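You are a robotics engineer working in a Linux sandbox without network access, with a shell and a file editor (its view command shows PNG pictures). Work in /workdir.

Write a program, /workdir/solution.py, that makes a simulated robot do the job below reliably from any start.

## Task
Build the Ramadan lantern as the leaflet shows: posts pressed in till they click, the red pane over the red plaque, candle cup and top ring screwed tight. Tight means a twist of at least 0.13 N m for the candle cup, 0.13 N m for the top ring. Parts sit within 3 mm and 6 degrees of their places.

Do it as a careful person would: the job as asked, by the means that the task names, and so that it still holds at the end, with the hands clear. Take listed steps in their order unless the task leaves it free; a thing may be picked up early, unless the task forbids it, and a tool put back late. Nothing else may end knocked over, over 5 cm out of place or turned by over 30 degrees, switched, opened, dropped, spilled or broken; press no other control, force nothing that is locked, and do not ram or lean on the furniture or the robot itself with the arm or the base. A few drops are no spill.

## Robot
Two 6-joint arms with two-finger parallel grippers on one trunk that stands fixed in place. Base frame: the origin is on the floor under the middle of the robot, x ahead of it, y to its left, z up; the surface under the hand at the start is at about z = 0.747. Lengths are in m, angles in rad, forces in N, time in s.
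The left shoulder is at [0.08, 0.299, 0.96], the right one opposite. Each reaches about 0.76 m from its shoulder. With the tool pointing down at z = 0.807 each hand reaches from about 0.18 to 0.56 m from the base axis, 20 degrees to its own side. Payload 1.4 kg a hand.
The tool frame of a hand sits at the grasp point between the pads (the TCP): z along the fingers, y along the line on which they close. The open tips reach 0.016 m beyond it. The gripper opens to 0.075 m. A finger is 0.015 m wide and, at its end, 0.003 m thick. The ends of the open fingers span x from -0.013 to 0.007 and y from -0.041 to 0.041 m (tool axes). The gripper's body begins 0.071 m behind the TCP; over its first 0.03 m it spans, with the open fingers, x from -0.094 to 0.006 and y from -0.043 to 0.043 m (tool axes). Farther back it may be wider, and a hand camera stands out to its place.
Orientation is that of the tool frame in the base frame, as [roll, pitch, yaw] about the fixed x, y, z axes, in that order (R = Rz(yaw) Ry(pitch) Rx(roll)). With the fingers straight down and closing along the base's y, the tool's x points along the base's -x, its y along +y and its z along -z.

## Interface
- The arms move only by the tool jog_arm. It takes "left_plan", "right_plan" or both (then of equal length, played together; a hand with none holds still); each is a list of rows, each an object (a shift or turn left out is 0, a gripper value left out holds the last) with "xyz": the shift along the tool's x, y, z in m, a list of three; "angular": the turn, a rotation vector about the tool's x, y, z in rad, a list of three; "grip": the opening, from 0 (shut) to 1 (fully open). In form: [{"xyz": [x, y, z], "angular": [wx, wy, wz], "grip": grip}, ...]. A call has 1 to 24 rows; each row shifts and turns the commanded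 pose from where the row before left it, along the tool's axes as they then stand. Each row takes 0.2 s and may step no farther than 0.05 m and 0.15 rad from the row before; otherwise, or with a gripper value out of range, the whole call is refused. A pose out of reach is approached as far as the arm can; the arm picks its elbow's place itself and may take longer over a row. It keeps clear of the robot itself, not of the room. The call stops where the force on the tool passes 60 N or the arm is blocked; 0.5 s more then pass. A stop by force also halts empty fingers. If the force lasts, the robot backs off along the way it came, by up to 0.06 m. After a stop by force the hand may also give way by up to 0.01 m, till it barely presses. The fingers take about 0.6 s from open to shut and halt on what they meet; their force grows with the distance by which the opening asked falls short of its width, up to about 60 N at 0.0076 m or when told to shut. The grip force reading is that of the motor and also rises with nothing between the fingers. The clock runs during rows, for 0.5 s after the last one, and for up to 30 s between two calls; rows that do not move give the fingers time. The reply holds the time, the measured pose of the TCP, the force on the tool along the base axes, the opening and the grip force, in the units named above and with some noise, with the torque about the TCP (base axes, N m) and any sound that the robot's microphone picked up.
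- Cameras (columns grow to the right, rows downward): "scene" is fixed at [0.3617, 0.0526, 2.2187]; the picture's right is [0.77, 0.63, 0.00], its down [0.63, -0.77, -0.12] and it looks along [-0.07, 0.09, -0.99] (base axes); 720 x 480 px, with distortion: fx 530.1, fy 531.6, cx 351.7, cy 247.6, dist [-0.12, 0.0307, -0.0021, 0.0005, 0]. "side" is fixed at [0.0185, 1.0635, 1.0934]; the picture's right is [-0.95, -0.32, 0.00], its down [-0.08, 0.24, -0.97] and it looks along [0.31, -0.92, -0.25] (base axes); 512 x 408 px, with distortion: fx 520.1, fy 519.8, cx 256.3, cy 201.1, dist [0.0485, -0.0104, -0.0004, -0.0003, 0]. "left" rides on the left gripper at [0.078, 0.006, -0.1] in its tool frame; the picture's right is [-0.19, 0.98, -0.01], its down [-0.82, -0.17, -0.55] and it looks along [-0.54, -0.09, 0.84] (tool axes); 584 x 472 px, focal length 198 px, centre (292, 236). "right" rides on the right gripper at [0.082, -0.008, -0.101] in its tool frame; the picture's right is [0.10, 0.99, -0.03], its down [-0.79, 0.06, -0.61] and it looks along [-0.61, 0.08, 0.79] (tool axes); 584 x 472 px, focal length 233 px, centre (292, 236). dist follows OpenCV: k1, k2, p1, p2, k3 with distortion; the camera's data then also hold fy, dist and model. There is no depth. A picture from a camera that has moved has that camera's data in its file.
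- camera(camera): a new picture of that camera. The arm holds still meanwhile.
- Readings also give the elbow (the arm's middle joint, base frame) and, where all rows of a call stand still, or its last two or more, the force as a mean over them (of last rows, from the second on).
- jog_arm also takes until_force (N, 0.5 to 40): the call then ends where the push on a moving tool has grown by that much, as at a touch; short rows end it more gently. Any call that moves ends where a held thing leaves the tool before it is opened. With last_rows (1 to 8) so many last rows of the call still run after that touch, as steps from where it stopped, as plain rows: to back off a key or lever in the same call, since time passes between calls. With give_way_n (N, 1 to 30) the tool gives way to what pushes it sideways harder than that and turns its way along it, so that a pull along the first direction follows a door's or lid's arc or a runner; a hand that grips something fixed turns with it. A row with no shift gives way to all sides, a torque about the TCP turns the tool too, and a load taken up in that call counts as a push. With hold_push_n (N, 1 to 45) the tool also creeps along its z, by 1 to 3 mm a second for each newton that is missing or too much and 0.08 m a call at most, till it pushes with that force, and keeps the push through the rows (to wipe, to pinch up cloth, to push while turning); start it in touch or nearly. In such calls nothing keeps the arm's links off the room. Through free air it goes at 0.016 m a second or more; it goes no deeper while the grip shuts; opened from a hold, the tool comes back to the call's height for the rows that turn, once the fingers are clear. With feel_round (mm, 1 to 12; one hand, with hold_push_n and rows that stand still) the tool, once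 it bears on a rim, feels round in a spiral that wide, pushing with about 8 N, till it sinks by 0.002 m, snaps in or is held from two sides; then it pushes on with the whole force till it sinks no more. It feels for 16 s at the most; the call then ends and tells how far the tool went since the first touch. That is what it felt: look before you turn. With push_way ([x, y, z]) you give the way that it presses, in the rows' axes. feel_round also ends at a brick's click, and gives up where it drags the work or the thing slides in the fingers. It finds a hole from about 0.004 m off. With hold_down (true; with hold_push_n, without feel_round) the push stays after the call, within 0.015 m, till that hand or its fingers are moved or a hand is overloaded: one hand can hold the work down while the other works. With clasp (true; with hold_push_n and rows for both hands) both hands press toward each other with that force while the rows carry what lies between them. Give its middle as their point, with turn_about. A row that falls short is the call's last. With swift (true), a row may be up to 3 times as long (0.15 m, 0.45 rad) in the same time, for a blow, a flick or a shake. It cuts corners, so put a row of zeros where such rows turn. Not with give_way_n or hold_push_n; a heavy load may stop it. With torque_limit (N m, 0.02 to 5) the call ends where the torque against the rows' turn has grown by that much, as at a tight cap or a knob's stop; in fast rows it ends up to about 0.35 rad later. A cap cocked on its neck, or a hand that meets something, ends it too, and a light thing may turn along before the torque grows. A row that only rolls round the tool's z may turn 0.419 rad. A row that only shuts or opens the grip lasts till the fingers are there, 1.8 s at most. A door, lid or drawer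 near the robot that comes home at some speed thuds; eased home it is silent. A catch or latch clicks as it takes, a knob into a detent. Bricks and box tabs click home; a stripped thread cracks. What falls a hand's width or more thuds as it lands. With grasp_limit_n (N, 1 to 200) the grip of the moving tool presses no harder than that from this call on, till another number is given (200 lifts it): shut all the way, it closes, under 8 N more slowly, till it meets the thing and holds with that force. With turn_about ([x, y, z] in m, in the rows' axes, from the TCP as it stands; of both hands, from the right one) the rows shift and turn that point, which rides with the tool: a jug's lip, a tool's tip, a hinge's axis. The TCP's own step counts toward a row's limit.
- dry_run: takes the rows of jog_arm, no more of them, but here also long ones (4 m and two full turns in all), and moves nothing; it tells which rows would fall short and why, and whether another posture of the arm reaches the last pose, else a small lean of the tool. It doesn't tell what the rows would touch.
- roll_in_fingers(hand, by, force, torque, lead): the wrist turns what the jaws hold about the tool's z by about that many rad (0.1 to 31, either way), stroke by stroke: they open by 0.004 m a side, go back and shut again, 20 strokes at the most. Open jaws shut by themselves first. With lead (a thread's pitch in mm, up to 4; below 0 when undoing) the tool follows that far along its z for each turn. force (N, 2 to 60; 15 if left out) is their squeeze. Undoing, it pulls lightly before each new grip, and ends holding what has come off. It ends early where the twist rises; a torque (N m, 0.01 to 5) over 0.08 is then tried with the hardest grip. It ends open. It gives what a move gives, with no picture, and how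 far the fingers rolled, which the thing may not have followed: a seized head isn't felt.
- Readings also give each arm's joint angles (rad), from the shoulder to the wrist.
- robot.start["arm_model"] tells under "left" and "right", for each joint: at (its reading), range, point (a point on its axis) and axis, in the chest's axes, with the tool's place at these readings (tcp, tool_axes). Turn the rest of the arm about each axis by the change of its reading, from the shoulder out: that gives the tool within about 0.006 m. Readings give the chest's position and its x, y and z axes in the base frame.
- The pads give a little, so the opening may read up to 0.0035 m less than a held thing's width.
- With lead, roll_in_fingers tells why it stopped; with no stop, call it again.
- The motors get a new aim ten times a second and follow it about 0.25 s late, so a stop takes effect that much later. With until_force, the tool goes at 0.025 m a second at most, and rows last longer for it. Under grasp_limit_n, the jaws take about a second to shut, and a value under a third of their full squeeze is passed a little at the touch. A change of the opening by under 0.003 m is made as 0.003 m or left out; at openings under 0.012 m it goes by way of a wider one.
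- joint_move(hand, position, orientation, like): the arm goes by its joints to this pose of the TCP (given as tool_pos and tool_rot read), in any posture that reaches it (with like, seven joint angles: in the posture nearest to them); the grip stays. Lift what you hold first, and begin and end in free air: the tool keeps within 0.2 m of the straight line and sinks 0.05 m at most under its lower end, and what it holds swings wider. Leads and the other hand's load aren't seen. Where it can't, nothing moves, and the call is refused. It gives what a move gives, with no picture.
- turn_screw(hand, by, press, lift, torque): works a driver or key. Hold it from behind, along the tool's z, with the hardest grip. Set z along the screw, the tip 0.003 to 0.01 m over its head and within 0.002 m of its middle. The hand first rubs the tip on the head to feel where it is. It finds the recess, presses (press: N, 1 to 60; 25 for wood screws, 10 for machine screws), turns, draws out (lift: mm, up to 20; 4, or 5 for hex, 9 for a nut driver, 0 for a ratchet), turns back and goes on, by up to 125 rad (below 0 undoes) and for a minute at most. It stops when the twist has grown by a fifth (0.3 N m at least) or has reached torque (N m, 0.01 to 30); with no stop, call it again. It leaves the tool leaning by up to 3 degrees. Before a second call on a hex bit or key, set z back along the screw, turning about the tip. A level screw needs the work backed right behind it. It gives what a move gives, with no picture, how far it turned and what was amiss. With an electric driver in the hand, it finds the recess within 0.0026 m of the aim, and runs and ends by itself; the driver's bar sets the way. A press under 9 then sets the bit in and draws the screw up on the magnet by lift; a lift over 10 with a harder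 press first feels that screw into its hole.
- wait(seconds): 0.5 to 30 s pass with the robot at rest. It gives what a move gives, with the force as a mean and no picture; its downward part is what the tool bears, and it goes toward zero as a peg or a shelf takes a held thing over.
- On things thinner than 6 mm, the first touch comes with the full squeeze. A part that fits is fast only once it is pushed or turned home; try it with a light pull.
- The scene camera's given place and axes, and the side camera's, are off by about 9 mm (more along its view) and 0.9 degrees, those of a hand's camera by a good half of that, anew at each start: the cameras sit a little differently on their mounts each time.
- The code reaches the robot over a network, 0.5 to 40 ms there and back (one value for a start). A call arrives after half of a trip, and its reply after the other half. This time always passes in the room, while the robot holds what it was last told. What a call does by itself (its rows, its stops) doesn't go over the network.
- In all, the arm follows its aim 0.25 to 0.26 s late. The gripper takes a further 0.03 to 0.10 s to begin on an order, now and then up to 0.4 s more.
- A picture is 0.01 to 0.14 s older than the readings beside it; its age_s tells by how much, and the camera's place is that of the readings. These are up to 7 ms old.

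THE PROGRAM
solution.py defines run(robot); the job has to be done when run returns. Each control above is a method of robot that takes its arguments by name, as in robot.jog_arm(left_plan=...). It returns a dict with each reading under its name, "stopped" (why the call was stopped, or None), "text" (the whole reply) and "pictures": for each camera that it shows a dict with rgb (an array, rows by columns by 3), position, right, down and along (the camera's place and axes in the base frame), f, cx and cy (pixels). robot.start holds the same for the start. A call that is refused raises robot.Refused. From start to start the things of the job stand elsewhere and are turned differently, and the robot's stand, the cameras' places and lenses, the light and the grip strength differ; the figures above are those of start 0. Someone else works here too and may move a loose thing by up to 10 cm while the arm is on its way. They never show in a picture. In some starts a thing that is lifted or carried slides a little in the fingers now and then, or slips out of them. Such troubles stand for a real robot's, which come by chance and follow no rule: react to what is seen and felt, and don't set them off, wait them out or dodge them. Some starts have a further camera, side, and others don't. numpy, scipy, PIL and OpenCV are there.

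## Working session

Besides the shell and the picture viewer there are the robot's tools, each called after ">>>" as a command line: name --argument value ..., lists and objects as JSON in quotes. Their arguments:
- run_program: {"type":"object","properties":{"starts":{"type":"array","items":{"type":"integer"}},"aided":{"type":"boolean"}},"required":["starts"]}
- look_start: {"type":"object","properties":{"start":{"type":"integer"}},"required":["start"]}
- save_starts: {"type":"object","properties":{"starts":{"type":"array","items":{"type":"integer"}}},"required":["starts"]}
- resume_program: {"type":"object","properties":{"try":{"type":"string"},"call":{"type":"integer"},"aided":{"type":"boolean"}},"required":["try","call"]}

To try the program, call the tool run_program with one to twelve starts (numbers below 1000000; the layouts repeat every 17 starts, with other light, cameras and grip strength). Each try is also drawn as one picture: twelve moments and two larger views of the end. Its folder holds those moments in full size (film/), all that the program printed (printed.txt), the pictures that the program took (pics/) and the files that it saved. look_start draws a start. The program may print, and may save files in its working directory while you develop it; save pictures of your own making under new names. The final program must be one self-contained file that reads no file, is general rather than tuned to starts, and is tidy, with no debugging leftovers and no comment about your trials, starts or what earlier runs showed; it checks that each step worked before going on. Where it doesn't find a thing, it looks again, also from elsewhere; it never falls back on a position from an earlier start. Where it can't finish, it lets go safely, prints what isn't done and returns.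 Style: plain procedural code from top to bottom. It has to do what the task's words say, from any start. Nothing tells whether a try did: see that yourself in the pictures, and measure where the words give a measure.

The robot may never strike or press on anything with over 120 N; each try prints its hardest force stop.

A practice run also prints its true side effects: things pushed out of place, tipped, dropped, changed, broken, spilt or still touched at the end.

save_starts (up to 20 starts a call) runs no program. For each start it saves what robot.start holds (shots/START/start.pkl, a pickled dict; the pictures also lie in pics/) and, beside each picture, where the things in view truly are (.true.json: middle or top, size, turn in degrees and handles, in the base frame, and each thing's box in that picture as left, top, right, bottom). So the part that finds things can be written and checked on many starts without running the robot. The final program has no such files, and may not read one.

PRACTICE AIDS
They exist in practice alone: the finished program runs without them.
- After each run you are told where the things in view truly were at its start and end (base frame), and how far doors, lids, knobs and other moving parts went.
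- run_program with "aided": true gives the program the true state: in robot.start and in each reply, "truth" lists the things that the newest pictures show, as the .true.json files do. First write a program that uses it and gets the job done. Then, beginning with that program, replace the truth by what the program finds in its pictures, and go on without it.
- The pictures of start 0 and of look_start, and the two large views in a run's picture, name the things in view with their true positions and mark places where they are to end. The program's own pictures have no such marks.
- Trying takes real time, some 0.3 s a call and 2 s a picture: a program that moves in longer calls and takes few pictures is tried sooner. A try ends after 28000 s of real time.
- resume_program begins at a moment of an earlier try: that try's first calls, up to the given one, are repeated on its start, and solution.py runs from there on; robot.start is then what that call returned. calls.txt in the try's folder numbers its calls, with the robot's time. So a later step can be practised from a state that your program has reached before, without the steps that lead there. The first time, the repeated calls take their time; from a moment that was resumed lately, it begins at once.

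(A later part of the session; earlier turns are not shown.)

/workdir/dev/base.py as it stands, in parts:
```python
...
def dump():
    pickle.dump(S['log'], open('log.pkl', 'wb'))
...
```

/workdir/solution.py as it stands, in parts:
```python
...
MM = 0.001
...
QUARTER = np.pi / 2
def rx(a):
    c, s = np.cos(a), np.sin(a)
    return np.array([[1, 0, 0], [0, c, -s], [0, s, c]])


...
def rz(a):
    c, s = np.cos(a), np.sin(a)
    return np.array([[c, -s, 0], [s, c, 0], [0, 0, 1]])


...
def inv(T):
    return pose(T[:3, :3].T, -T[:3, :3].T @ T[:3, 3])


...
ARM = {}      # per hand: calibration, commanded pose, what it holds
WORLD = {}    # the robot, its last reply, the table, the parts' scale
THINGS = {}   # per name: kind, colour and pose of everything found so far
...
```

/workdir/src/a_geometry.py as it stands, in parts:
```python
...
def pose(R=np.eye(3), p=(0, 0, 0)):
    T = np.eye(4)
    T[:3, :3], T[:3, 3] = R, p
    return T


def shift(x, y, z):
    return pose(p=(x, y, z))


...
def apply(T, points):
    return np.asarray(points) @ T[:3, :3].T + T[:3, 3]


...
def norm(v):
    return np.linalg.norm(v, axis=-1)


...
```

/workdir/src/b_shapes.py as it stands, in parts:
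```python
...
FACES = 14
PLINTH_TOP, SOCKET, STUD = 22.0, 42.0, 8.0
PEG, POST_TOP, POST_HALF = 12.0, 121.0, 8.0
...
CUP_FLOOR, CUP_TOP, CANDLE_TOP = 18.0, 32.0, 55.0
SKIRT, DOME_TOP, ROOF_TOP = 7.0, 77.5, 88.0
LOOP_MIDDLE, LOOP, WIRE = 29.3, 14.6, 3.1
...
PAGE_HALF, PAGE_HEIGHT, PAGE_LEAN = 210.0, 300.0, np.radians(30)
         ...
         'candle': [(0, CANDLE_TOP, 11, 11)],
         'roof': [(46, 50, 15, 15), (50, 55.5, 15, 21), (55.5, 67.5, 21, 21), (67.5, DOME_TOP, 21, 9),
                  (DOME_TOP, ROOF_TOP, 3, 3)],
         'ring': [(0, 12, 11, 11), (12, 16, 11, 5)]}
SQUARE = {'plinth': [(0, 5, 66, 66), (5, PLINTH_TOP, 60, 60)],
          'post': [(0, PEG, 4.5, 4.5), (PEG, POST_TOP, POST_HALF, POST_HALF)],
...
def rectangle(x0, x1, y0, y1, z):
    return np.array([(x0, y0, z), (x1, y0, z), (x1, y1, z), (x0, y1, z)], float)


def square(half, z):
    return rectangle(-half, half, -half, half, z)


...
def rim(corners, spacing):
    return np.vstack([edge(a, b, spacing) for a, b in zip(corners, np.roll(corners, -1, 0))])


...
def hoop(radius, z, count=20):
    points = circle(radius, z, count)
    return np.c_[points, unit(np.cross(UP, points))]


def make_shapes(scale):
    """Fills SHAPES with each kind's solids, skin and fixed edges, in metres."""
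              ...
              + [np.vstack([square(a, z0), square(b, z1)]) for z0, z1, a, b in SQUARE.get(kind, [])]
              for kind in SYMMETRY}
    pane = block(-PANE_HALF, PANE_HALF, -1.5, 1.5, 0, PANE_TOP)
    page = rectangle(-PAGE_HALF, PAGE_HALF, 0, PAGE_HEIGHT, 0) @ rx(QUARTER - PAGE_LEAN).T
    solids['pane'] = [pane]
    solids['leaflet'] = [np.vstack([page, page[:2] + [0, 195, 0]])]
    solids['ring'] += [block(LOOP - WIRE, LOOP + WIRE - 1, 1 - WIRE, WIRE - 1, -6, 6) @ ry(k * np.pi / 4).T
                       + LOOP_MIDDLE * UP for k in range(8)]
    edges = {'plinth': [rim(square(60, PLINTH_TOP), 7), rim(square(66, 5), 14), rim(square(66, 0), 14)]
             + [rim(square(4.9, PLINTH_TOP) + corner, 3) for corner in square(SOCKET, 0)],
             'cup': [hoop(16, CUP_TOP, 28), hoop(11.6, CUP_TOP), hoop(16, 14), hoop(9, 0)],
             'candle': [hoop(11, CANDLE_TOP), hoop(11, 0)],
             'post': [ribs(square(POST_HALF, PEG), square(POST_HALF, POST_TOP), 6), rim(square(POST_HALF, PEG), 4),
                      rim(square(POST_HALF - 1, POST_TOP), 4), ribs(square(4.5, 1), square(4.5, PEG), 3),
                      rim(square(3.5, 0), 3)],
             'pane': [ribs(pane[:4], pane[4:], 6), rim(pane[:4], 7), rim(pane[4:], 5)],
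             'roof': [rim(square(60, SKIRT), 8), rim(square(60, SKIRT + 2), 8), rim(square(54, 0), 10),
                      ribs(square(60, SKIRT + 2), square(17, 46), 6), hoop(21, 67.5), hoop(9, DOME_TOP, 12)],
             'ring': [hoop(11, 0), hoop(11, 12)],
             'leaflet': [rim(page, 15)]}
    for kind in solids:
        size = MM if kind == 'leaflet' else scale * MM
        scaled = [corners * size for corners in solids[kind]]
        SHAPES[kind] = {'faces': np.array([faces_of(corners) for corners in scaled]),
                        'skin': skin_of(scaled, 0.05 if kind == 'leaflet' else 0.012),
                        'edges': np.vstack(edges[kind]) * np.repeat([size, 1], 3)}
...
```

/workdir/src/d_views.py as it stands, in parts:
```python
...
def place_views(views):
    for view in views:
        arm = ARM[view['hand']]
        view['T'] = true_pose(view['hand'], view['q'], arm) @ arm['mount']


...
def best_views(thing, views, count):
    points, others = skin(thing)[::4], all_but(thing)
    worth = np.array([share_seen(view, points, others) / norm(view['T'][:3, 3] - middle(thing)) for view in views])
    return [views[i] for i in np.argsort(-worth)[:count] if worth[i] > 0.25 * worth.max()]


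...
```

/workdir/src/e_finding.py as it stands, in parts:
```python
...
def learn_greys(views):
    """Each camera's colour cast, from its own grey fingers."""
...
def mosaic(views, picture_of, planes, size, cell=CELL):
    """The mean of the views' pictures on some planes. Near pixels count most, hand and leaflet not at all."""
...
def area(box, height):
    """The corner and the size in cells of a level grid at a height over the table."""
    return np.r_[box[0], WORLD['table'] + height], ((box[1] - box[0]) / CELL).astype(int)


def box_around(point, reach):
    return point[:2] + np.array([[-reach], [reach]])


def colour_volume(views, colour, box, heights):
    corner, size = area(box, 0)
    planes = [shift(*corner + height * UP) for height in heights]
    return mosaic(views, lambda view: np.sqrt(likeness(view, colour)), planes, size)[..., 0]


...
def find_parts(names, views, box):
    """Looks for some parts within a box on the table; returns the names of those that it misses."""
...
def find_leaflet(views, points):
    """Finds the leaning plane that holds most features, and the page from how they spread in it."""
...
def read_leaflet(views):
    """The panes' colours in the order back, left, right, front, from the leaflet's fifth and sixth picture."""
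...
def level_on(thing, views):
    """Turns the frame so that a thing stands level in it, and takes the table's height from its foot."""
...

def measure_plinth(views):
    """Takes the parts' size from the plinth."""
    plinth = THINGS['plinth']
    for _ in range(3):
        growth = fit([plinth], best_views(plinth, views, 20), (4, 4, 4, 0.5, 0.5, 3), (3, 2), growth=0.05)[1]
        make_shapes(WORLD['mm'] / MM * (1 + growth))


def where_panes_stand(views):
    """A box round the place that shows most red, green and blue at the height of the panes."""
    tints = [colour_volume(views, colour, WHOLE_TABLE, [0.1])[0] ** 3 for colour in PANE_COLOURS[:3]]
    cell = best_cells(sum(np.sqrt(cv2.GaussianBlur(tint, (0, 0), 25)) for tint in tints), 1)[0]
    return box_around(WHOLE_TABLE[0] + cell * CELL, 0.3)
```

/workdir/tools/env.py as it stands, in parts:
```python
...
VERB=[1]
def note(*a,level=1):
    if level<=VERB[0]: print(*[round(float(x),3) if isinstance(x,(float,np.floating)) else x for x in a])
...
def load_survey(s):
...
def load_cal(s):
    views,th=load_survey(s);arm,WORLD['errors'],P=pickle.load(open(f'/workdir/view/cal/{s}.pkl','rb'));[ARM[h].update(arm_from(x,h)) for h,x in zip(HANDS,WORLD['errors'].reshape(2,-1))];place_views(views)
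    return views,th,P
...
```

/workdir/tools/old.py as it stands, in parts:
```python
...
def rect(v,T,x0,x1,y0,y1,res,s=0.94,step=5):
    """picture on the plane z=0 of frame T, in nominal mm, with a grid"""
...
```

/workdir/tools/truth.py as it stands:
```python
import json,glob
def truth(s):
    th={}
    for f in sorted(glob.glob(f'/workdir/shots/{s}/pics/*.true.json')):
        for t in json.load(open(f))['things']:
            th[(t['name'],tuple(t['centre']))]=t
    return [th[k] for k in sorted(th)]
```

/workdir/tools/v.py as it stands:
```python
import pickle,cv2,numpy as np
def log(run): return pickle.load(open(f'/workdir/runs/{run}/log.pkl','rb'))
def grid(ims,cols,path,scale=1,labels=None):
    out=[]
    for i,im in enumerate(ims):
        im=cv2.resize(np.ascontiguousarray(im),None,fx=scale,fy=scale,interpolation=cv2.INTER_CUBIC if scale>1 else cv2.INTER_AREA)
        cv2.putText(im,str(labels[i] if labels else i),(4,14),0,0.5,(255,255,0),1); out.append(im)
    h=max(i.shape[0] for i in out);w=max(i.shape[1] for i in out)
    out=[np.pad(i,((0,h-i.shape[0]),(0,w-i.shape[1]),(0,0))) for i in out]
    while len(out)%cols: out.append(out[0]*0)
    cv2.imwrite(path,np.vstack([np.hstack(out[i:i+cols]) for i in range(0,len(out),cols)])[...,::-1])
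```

View /workdir/view/a.png

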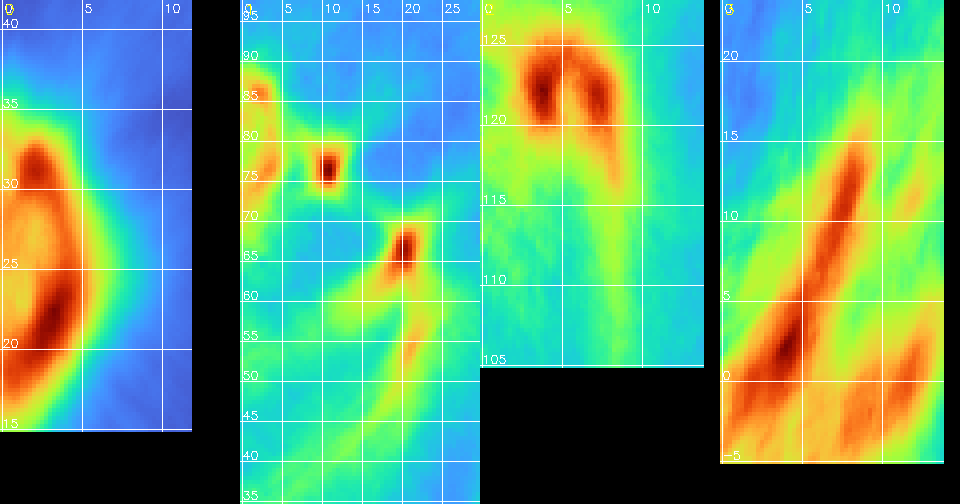

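```bash
cd /workdir && python3 - <<'E'
s=open('src/b_shapes.py').read()
s=s.replace("PLINTH_TOP, SOCKET, STUD = 22.0, 42.0, 8.0","PLINTH_TOP, SOCKET, STUD = 20.0, 42.0, 10.0")
s=s.replace("SKIRT, DOME_TOP, ROOF_TOP = 7.0, 77.5, 88.0","SKIRT, DOME_TOP, ROOF_TOP = 8.0, 78.0, 88.0")
s=s.replace("(55.5, 67.5, 21, 21), (67.5, DOME_TOP, 21, 9)","(55.5, 68, 21, 21), (68, DOME_TOP, 21, 11)")
s=s.replace("hoop(21, 67.5), hoop(9, DOME_TOP, 12)","hoop(21, 68), hoop(11, DOME_TOP, 12)")
s=s.replace("[(0, 5, 66, 66), (5, PLINTH_TOP, 60, 60)]","[(0, 2, 66, 66), (2, 8, 66, 60), (8, PLINTH_TOP, 60, 60)]")
s=s.replace("rim(square(66, 5), 14), rim(square(66, 0), 14)]","rim(square(60, 8), 20), rim(square(66, 2), 14)]")
s=s.replace("hoop(11.6, CUP_TOP)","hoop(12.5, CUP_TOP)")
open('src/b_shapes.py','w').write(s)
s=open('src/e_finding.py').read()
a=s.index('def measure_plinth');b=s.index('def where_panes_stand')
s=s[:a]+'''def find_plinth(views, box):
    """Finds the plinth, trying several sizes, and takes the size of all parts from it."""
    tried = []
    for scale in (0.94, 0.98, 1.02):
        make_shapes(scale)
        if not find_parts(['plinth'], views, box):
            plinth = THINGS['plinth']
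            for _ in range(3):
                score, growth = fit([plinth], best_views(plinth, views, 16), (4, 4, 4, 0.3, 0.3, 3), growth=0.03)
                make_shapes(WORLD['mm'] / MM * (1 + growth))
            tried.append((score, WORLD['mm'] / MM, plinth))
    if tried:
        note('plinth', [(round(a, 2), round(b, 3)) for a, b, _ in tried], level=2)  # DEV
        _, scale, THINGS['plinth'] = max(tried, key=lambda row: row[0])
        THINGS['plinth']['score'] = _  # DEV
        make_shapes(scale)
    return bool(tried)


'''+s[b:]
open('src/e_finding.py','w').write(s)
E
cat > tools/t1.py <<'E'
exec(open('/workdir/tools/env.py').read())
ims=[];VERB[0]=int(os.environ.get('V',1))
for s in map(int,sys.argv[1:]):
    views,th,P=load_cal(s);learn_greys(views);WORLD['table']=0.75
    sc=find_leaflet(views,P);L=THINGS['leaflet'];z=L['T'][:2,2]*57.3;level_on(L,views)
    print(s,sc,L['T'][:3,3]*1000//1,z,read_leaflet(views),end=' ')
    plane=L['T']@pose(rx(QUARTER-PAGE_LEAN))@shift(-0.23,-0.02,0)
    im=mosaic(best_views(L,views,6),lambda v:v['rgb'],[plane],np.array([460,340]),0.001)[0].transpose(1,0,2)[::-1].astype(np.uint8).copy()
    cv2.rectangle(im,(20,20),(440,320),(0,255,255),1)
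    for x,y in ((165, 208), (141, 204), (-154, 66), (-90, 225)): cv2.rectangle(im,(230+x,320-y),(242+x,302-y),(0,255,255),1)
    ims.append(cv2.resize(im,None,fx=0.8,fy=0.8,interpolation=cv2.INTER_AREA))
    if find_plinth(views,box_around(apply(L['T'],[0,-0.15,0]),0.3)):
        t=THINGS['plinth'];print(round(t['score'],2),(t['T'][2,3]-WORLD['table'])*1000//1,t['T'][:2,2]*57.3,round(WORLD['mm']*1000/(th['plinth'][0]['size'][0]/0.132),3),round(WORLD['mm']*1000,3))
grid(ims[:6],3,'view/a.png')
E
python3 tools/t1.py 0 4 5 11 12 14 1 2 3 6 7 8 9 10 13 15 16
```

```text
0 True [497. 183. 746.] [ 0.65 -0.07] ('yellow', 'green', 'blue', 'red') 0.9 -4.0 [0.02 0.02] 1.001 0.94
4 True [534. 525. 748.] [ 1.06 -0.02] ('yellow', 'green', 'blue', 'red') 0.87 -4.0 [-0.06  0.12] 0.997 0.944
5 True [ 515. -106.  746.] [ 0.47 -0.2 ] ('green', 'blue', 'yellow', 'red') 0.89 -3.0 [0.12 0.05] 0.996 0.928
11 True [ 513. -128.  755.] [1.4  0.03] ('yellow', 'green', 'blue', 'red') 0.89 -5.0 [ 0.01 -0.04] 0.998 1.028
12 True [661.  11. 758.] [0.96 0.32] ('yellow', 'green', 'blue', 'red') 0.81 -4.0 [ 0.07 -0.03] 0.986 0.948
14 True [572.  85. 742.] [0.19 0.3 ] ('green', 'blue', 'yellow', 'red') 0.88 -3.0 [ 0.39 -0.02] 0.999 0.939
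1 True [597. 140. 746.] [ 0.62 -0.01] ('green', 'yellow', 'blue', 'red') 0.84 -4.0 [0.2  0.12] 0.999 1.029
2 True [633.   1. 736.] [1.16 0.08] ('green', 'blue', 'yellow', 'red') 0.81 -6.0 [0.19 0.01] 1.001 1.016
3 True [498. 397. 744.] [ 0.59 -0.24] ('green', 'blue', 'yellow', 'red') 0.9 -2.0 [0.28 0.32] 0.997 0.997
6 True [494. 487. 752.] [0.69 0.2 ] ('blue', 'yellow', 'green', 'red') 0.84 -5.0 [ 0.23 -0.05] 1.0 1.03
7 True [635.  44. 744.] [ 0.26 -0.22] ('blue', 'yellow', 'green', 'red') 0.87 -5.0 [-0.12 -0.17] 1.0 1.031
8 True [486. 498. 759.] [ 0.65 -0.08] ('blue', 'yellow', 'green', 'red') 0.87 -4.0 [0.22 0.21] 1.0 1.03
9 True [516. 491. 752.] [ 1.02 -0.16] ('yellow', 'green', 'blue', 'red') 0.82 -4.0 [0.18 0.16] 0.996 0.996
10 True [554. -36. 751.] [ 0.55 -0.02] ('yellow', 'green', 'blue', 'red') 0.92 -4.0 [ 0.34 -0.04] 0.998 1.029
13 True [624.  31. 741.] [0.13 0.07] ('blue', 'green', 'yellow', 'red') 0.8 -5.0 [0.18 0.04] 0.988 0.965
15 True [570.  53. 746.] [ 0.06 -0.11] ('blue', 'yellow', 'green', 'red') 0.77 -5.0 [ 0.08 -0.71] 0.997 1.004
16 True [576.  43. 737.] [1.11 0.17] ('green', 'blue', 'yellow', 'red') 0.88 -5.0 [-0.12 -0.32] 0.998 1.028
```

View /workdir/view/a.png

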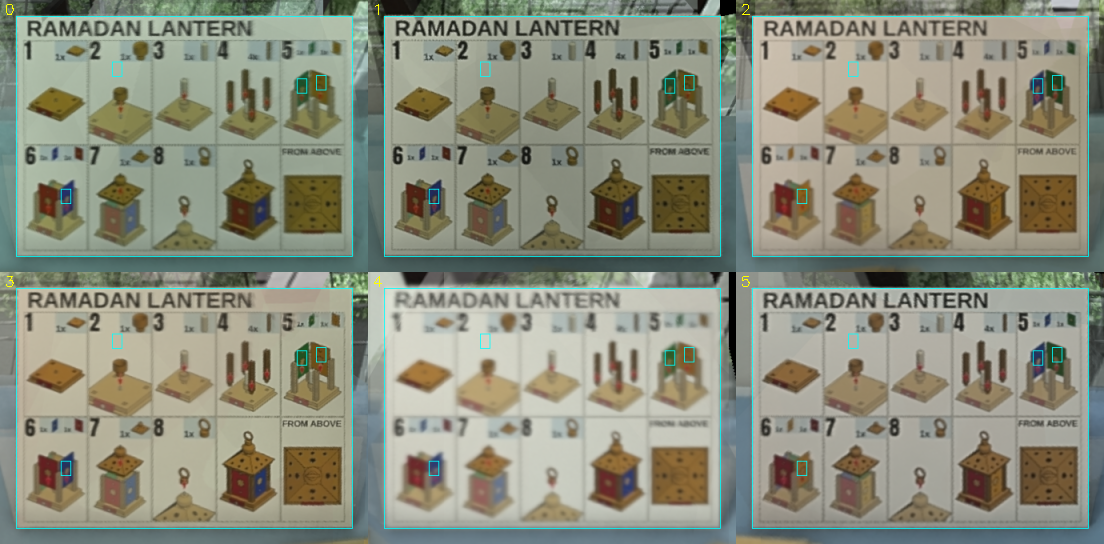

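```bash
cd /workdir && cat > tools/t1.py <<'E'
exec(open('/workdir/tools/env.py').read())
for s in map(int,sys.argv[1:]):
    views,th,P=load_cal(s);learn_greys(views);WORLD['table']=0.75
    sc=find_leaflet(views,P);L=THINGS['leaflet'];level_on(L,views)
    find_plinth(views,box_around(apply(L['T'],[0,-0.15,0]),0.3));WORLD['table']=THINGS['plinth']['T'][2,3]
    pickle.dump((ARM,WORLD,THINGS),open(f'view/cal/p{s}.pkl','wb'))
    C=np.array([t['centre'] for k in th for t in th[k] if k in('plinth','roof','post','cup','ring','candle',*PANE_COLOURS)])
    print(s,fit([L],best_views(L,views,12),(4,4,4,1,1,1),growth=0.03),C.min(0),C.max(0),flush=True)
E
cat >> tools/env.py <<'E'
def load_stage(s,tag='p'):
    views,th,P=load_cal(s);a,w,t=pickle.load(open(f'/workdir/view/cal/{tag}{s}.pkl','rb'))[:3];ARM.update(a);WORLD.update(w);THINGS.update(t);place_views(views);make_shapes(w['mm']/MM)
    return views,th,P
E
(python3 tools/t1.py 0 2 4 6 8 10 12 14 16 & python3 tools/t1.py 1 3 5 7 9 11 13 15; wait) | sort -n
cat > tools/t2.py <<'E'
exec(open('/workdir/tools/env.py').read())
ims=[]
for s in map(int,sys.argv[1:]):
    views,th,P=load_stage(s);corner,size=area(WHOLE_TABLE,0.1)
    ims.append(mosaic(views,lambda v:v['rgb'],[shift(*corner)],size)[0].astype(np.uint8)[::-1,::-1])
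    ims.append((255*np.dstack([colour_volume(views,c,WHOLE_TABLE,[0.1])[0]**3 for c in PANE_COLOURS[:3]])).astype(np.uint8)[::-1,::-1])
grid(ims,4,'view/a.png')
E
python3 tools/t2.py 2 5 10 13 15 4
```

```text
0 (np.float64(0.883762537145325), np.float64(-0.00019353610689517783)) [ 0.23 -0.24  0.76] [0.42 0.59 0.82]
1 (np.float64(0.8756263286862697), np.float64(0.000944708049304042)) [ 0.32 -0.28  0.77] [0.56 0.54 0.83]
2 (np.float64(0.8484359962840062), np.float64(0.0038971355874311358)) [ 0.34 -0.41  0.76] [0.6  0.4  0.82]
3 (np.float64(0.8976750600605219), np.float64(-0.00022122533706157082)) [ 0.06 -0.07  0.76] [0.66 0.59 0.81]
4 (np.float64(0.8362368310421333), np.float64(-0.002162882631233073)) [0.08 0.02 0.77] [0.76 0.62 0.82]
5 (np.float64(0.918031505535811), np.float64(-0.0028788607023679095)) [ 0.25 -0.43  0.76] [0.52 0.4  0.82]
6 (np.float64(0.895786255934156), np.float64(0.0002137422296311271)) [0.02 0.01 0.77] [0.65 0.67 0.83]
7 (np.float64(0.889797429896556), np.float64(0.0022067401993396698)) [ 0.32 -0.33  0.76] [0.6  0.47 0.82]
8 (np.float64(0.8945748278156141), np.float64(0.001084263632888013)) [0.   0.02 0.77] [0.64 0.78 0.83]
9 (np.float64(0.8844322803112274), np.float64(0.0007706518848209949)) [0.05 0.02 0.77] [0.68 0.76 0.83]
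10 (np.float64(0.9308935851149464), np.float64(0.0006588582344225206)) [ 0.26 -0.36  0.77] [0.49 0.47 0.83]
11 (np.float64(0.9306124871480972), np.float64(-0.0009171698080963703)) [ 0.23 -0.41  0.77] [0.52 0.4  0.83]
12 (np.float64(0.8399689447192754), np.float64(-0.0045598758458769584)) [ 0.35 -0.37  0.77] [0.66 0.41 0.83]
13 (np.float64(0.8396263104016032), np.float64(0.000521641744688045)) [ 0.32 -0.39  0.76] [0.56 0.45 0.81]
14 (np.float64(0.9119258202666434), np.float64(0.002077947323892295)) [ 0.31 -0.36  0.76] [0.52 0.45 0.81]
15 (np.float64(0.828283390239658), np.float64(-0.0002642174429017618)) [ 0.27 -0.42  0.76] [0.5  0.43 0.82]
16 (np.float64(0.9144717416389031), np.float64(0.00010435745250716137)) [ 0.26 -0.32  0.76] [0.52 0.49 0.82]
```

View /workdir/view/a.png

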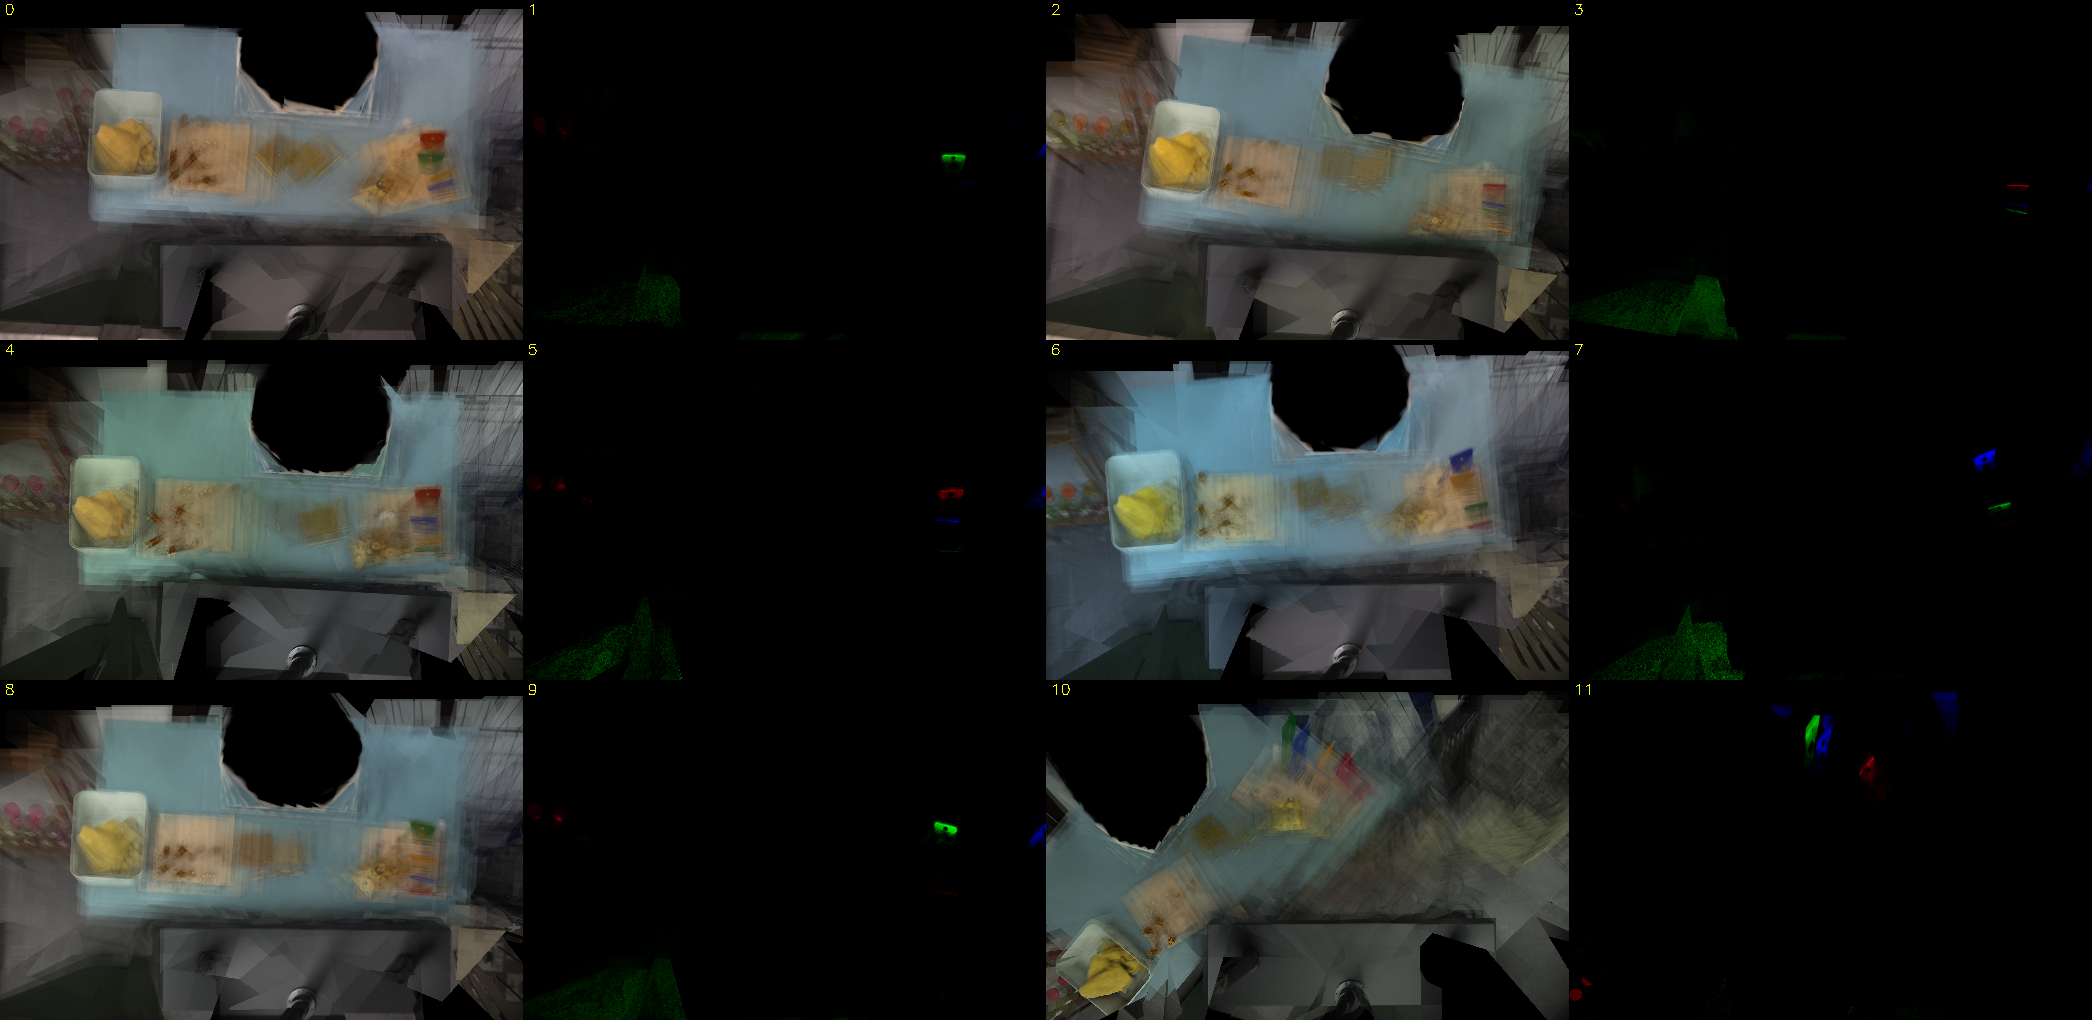

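```bash
cd /workdir && cat > tools/t2.py <<'E'
exec(open('/workdir/tools/env.py').read())
for s in range(17):
    views,th=load_survey(s)
    if 'leaflet' not in th: continue
    t=th['leaflet'][0];T=pose(rz(np.radians(t['yaw'])),t['centre'])@shift(0,-0.097,0)
    C=apply(inv(T),np.array([t['centre'] for k in th for t in th[k] if k in('plinth','roof','post','cup','ring','candle',*PANE_COLOURS)]))
    print(s,C.min(0)[:2],C.max(0)[:2],[(k,apply(inv(T),th[k][0]['centre'])[:2],th[k][0]['size']) for k in th if k not in ('leaflet','plinth','roof','post','cup','ring','candle',*PANE_COLOURS)] if s in(0,4) else '')
E
python3 tools/t2.py
```

```text
Traceback (most recent call last):
  File "/workdir/tools/t2.py", line 7, in <module>
    print(s,C.min(0)[:2],C.max(0)[:2],[(k,apply(inv(T),th[k][0]['centre'])[:2],th[k][0]['size']) for k in th if k not in ('leaflet','plinth','roof','post','cup','ring','candle',*PANE_COLOURS)] if s in(0,4) else '')
                                                                               ~~~~~~~~^^^^^^^^
KeyError: 'size'
```

```bash
cd /workdir && sed -i "s/th\[k\]\[0\]\['size'\]/th[k][0].get('size')/" tools/t2.py && python3 tools/t2.py
```

```text
0 [-0.42 -0.28] [ 0.4  -0.09] [('small yellow t-shirt', array([-0.57, -0.17]), None), ('washing tub', array([-0.56, -0.16]), [0.288, 0.215, 0.084]), ('post board', array([-0.3 , -0.16]), [0.236, 0.264, 0.023]), ('pane board', array([ 0.34, -0.16]), [0.236, 0.264, 0.03])]
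1 [-0.4  -0.28] [ 0.41 -0.03] 
2 [-0.38 -0.29] [ 0.42 -0.05] 
3 [-0.41 -0.3 ] [ 0.39 -0.11] 
4 [-0.4  -0.33] [ 0.4 -0.1] [('post board', array([-0.28, -0.16]), [0.236, 0.265, 0.023]), ('small yellow t-shirt', array([-0.57, -0.14]), None), ('washing tub', array([-0.56, -0.13]), [0.272, 0.208, 0.079]), ('pane board', array([ 0.33, -0.2 ]), [0.236, 0.265, 0.03])]
5 [-0.45 -0.28] [ 0.39 -0.03] 
6 [-0.45 -0.32] [ 0.38 -0.13] 
7 [-0.43 -0.3 ] [ 0.37 -0.04] 
8 [-0.44 -0.31] [ 0.41 -0.07] 
9 [-0.39 -0.29] [ 0.42 -0.04] 
10 [-0.48 -0.31] [ 0.35 -0.07] 
11 [-0.48 -0.27] [ 0.33 -0.06] 
13 [-0.43 -0.3 ] [ 0.41 -0.07] 
14 [-0.37 -0.29] [ 0.43 -0.05] 
15 [-0.35 -0.29] [ 0.48 -0.05] 
16 [-0.4 -0.3] [ 0.41 -0.06] 
```

```bash
cd /workdir && cat tools/old.py && python3 - <<'E'
import os
os.chdir('/workdir')
import glob,cv2,numpy as np,sys
sys.path.insert(0,'tools')
from v import grid
fs=sorted(glob.glob('runs/005_start0/pics/*.png'))+sorted(glob.glob('runs/008_start0/pics/*.png'))
print(len(fs),[f.split('/')[1][:3]+f.split('/')[-1] for f in fs])
E
```

```text
import sys; sys.path.insert(0,'/workdir/tools')
from v import *
from truth import truth
for f in ('base','cal','edge','aid'): exec(open(f'/workdir/dev/{f}.py').read())
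np.set_printoptions(precision=4,suppress=True,linewidth=190)
c=pickle.load(open('/workdir/view/cal0.pkl','rb'))
S['k'] = {'left': c['x'][:NK], 'right': c['x'][NK:]}
S['W'] = shift(0.3562, 0.1289, 0.7677) @ inv(pose(rotmat([0.00066, 0.01187, 0]), [0.34409, 0.13146, 0.76581]))
S['M'] = {h: mount_true(c['M0'][h], S['k'][h]) for h in FOOT}
V=[{**v,'T':S['W']@v['T']} for v in c['views']]
def views(run):
    out=[]
    for e in log(run):
        h=e['cam']
        T=S['W']@tool_true(h,ik(h,cam_pose(e['pic'])@inv(c['M0'][h]),-0.2),S['k'][h])
        out.append({'rgb':e['pic']['rgb'],'f':e['pic']['f'],'T':T@S['M'][h],'tool':T,'tag':e['tag'],'hand':h,'read':e['read']})
    return out
th=things({'truth':truth(0)})
def tool_of(v,h): return S['W']@tool_true(h,ik(h,read_pose(h,v['read']),-0.2),S['k'][h])
def rect(v,T,x0,x1,y0,y1,res,s=0.94,step=5):
    """picture on the plane z=0 of frame T, in nominal mm, with a grid"""
    X,Y=np.meshgrid(np.arange(x0,x1,1/res),np.arange(y1,y0,-1/res))
    im=sample(v['rgb'],project(v,apply(T,np.stack([X,Y,X*0],-1)*s/1000)))
    im=(255*(im/255.)**0.7).astype(np.uint8)
    for x in range(int(np.ceil(x0/step))*step,x1,step):
        for y in range(int(np.ceil(y0/step))*step,y1,step):
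            cv2.circle(im,(int((x-x0)*res),int((y1-y)*res)),1,(255,0,0) if x==0 or y==0 else (0,0,255) if x%(2*step)==0 and y%(2*step)==0 else (255,255,255),-1)
    return im
def facing(v,p):
    d=v['T'][:3,3]-p;a=np.arctan2(d[1],d[0]);return pose(rz(a+np.pi/2)@rx(np.pi/2),p)
79 ['005000_left.png', '005000_right.png', '005000_scene.png', '005000_side.png', '005003_right.png', '005006_right.png', '005008_right.png', '005012_right.png', '005014_right.png', '005017_right.png', '005019_right.png', '005022_right.png', '005026_right.png', '005030_right.png', '005032_right.png', '005035_right.png', '005037_right.png', '005040_right.png', '005042_right.png', '005045_right.png', '005047_right.png', '005050_right.png', '005052_right.png', '005054_right.png', '005057_right.png', '005059_right.png', '005062_right.png', '005064_right.png', '005068_right.png', '005072_right.png', '005077_right.png', '005082_right.png', '005087_right.png', '005090_left.png', '005094_left.png', '005099_left.png', '005103_left.png', '005108_left.png', '005114_left.png', '005119_left.png', '005124_left.png', '005129_left.png', '005133_left.png', '005138_left.png', '005142_left.png', '005146_left.png', '008000_left.png', '008000_right.png', '008000_scene.png', '008000_side.png', '008015_right.png', '008016_left.png', '008018_right.png', '008019_left.png', '008022_right.png', '008023_left.png', '008025_right.png', '008026_left.png', '008048_right.png', '008049_left.png', '008052_right.png', '008053_left.png', '008055_right.png', '008056_left.png', '008059_right.png', '008060_left.png', '008068_left.png', '008072_side.png', '008073_left.png', '008076_side.png', '008077_left.png', '008080_side.png', '008081_left.png', '008084_side.png', '008085_left.png', '008088_side.png', '008089_left.png', '008092_side.png',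 '008093_left.png']
```

```bash
cd /workdir && cat > tools/t3.py <<'E'
exec(open('/workdir/tools/old.py').read())
ims=[]
for run in ('005_start0','008_start0'):
    for v in views(run):
        print(run[:3],v['tag'],v['hand'],end=' | ')
E
python3 tools/t3.py; python3 - <<'E'
import os
os.chdir('/workdir')
import glob,cv2,numpy as np,sys
sys.path.insert(0,'tools')
from v import grid
fs=['runs/005_start0/pics/%s.png'%n for n in ('094_left','099_left','108_left')]+['runs/008_start0/pics/%s.png'%n for n in ('015_right','022_right','025_right')]
grid([(255*(cv2.imread(f)[...,::-1]/255.)**0.7).astype(np.uint8) for f in fs],3,'view/a.png')
E
```

```text
005 survey right | 005 survey right | 005 survey right | 005 survey right | 005 survey right | 005 survey right | 005 survey right | 005 survey right | 005 survey right | 005 survey right | 005 survey right | 005 survey right | 005 survey right | 005 survey right | 005 survey right | 005 survey right | 005 survey right | 005 survey right | 005 survey right | 005 survey right | 005 survey right | 005 survey right | 005 survey right | 005 survey right | 005 roof right | 005 roof right | 005 roof right | 005 candle right | 005 park right | 005 leaflet left | 005 leaflet left | 005 leaflet left | 005 leaflet left | 005 leaflet left | 005 plinth left | 005 plinth left | 005 plinth left | 005 plinth left | 005 plinth left | 005 cup left | 005 post left | 005 post left | 008 post right | 008 postL left | 008 post right | 008 postL left | 008 post right | 008 postL left | 008 post right | 008 postL left | 008 cup right | 008 cupL left | 008 cup right | 008 cupL left | 008 cup right | 008 cupL left | 008 cup right | 008 cupL left | 008 over left | 008 felt left | 008 rolled left | 008 rolled left | 008 rolled left | 008 rolled left |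 008 rolled left | 
```

View /workdir/view/a.png

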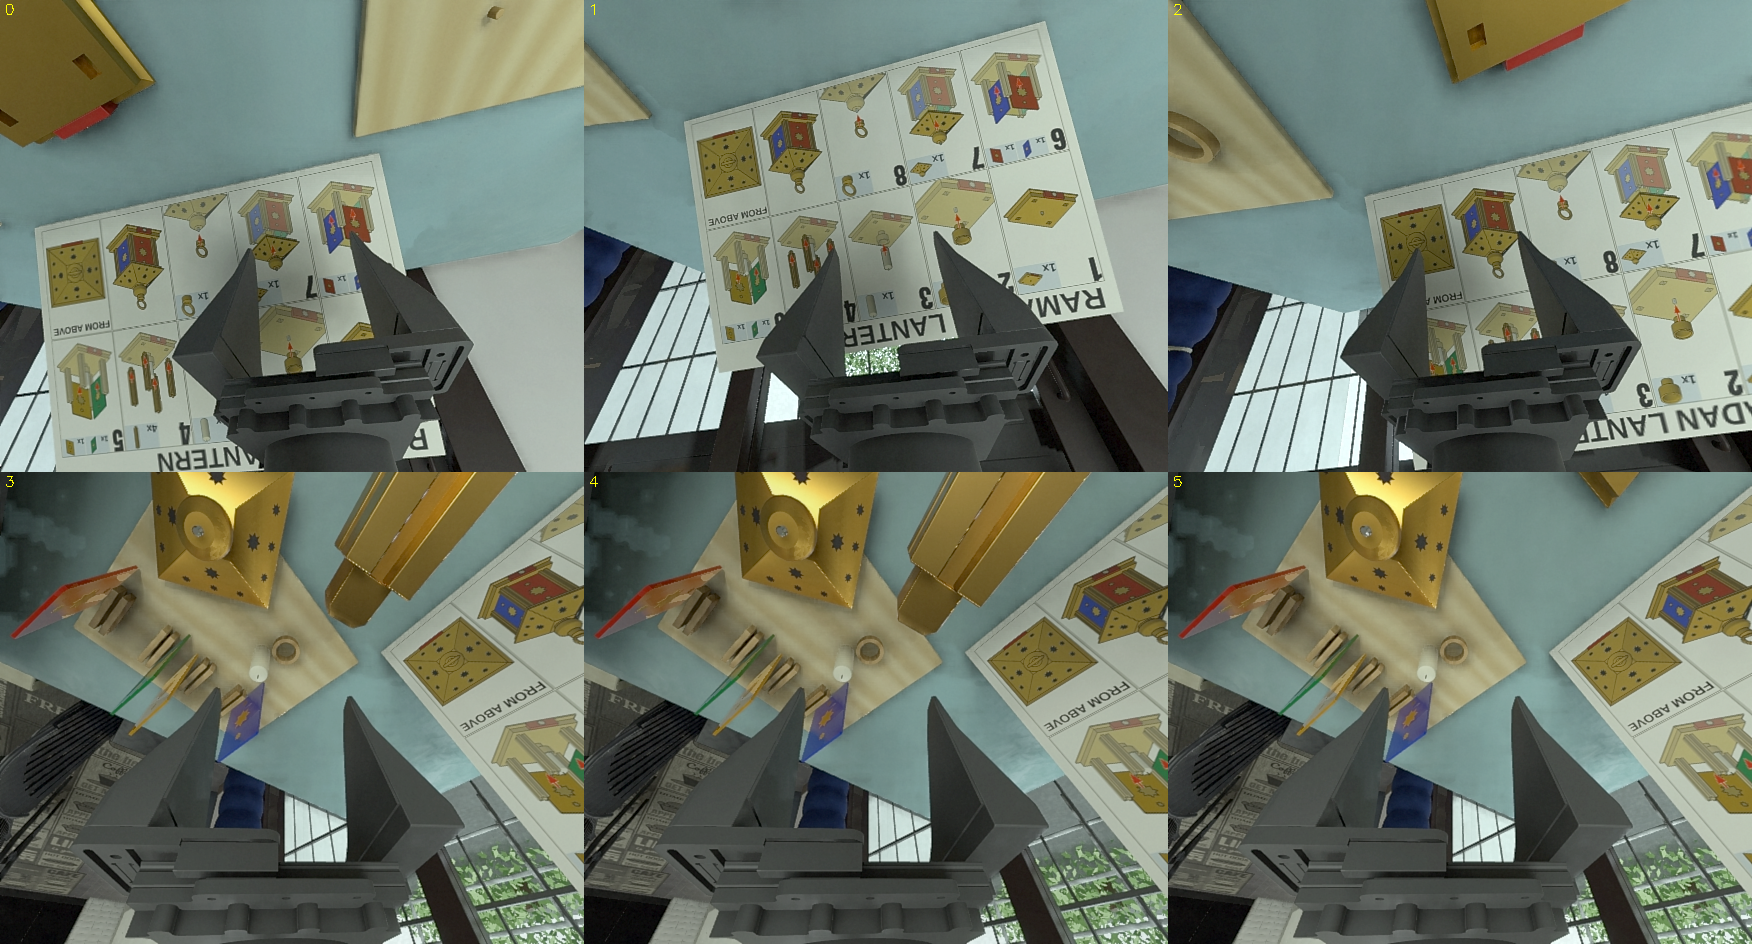

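```bash
cd /workdir && cat > tools/t3.py <<'E'
exec(open('/workdir/tools/old.py').read())
ims=[]
posts=[t for t in truth(0) if 'corner post' in t['name']]
for v in views('005_start0')[-2:]:
    t=min(posts,key=lambda t:np.linalg.norm(np.array(t['centre'])-v['tool'][:3,3]))
    T=pose(rz(np.radians(t['yaw'])),np.array(t['centre'])+[0,0,t['size'][2]/2])
    ims.append(rect(v,T,-20,20,-20,20,14))
grid(ims,2,'view/a.png')
E
python3 tools/t3.py
```

```text
(no output)
```

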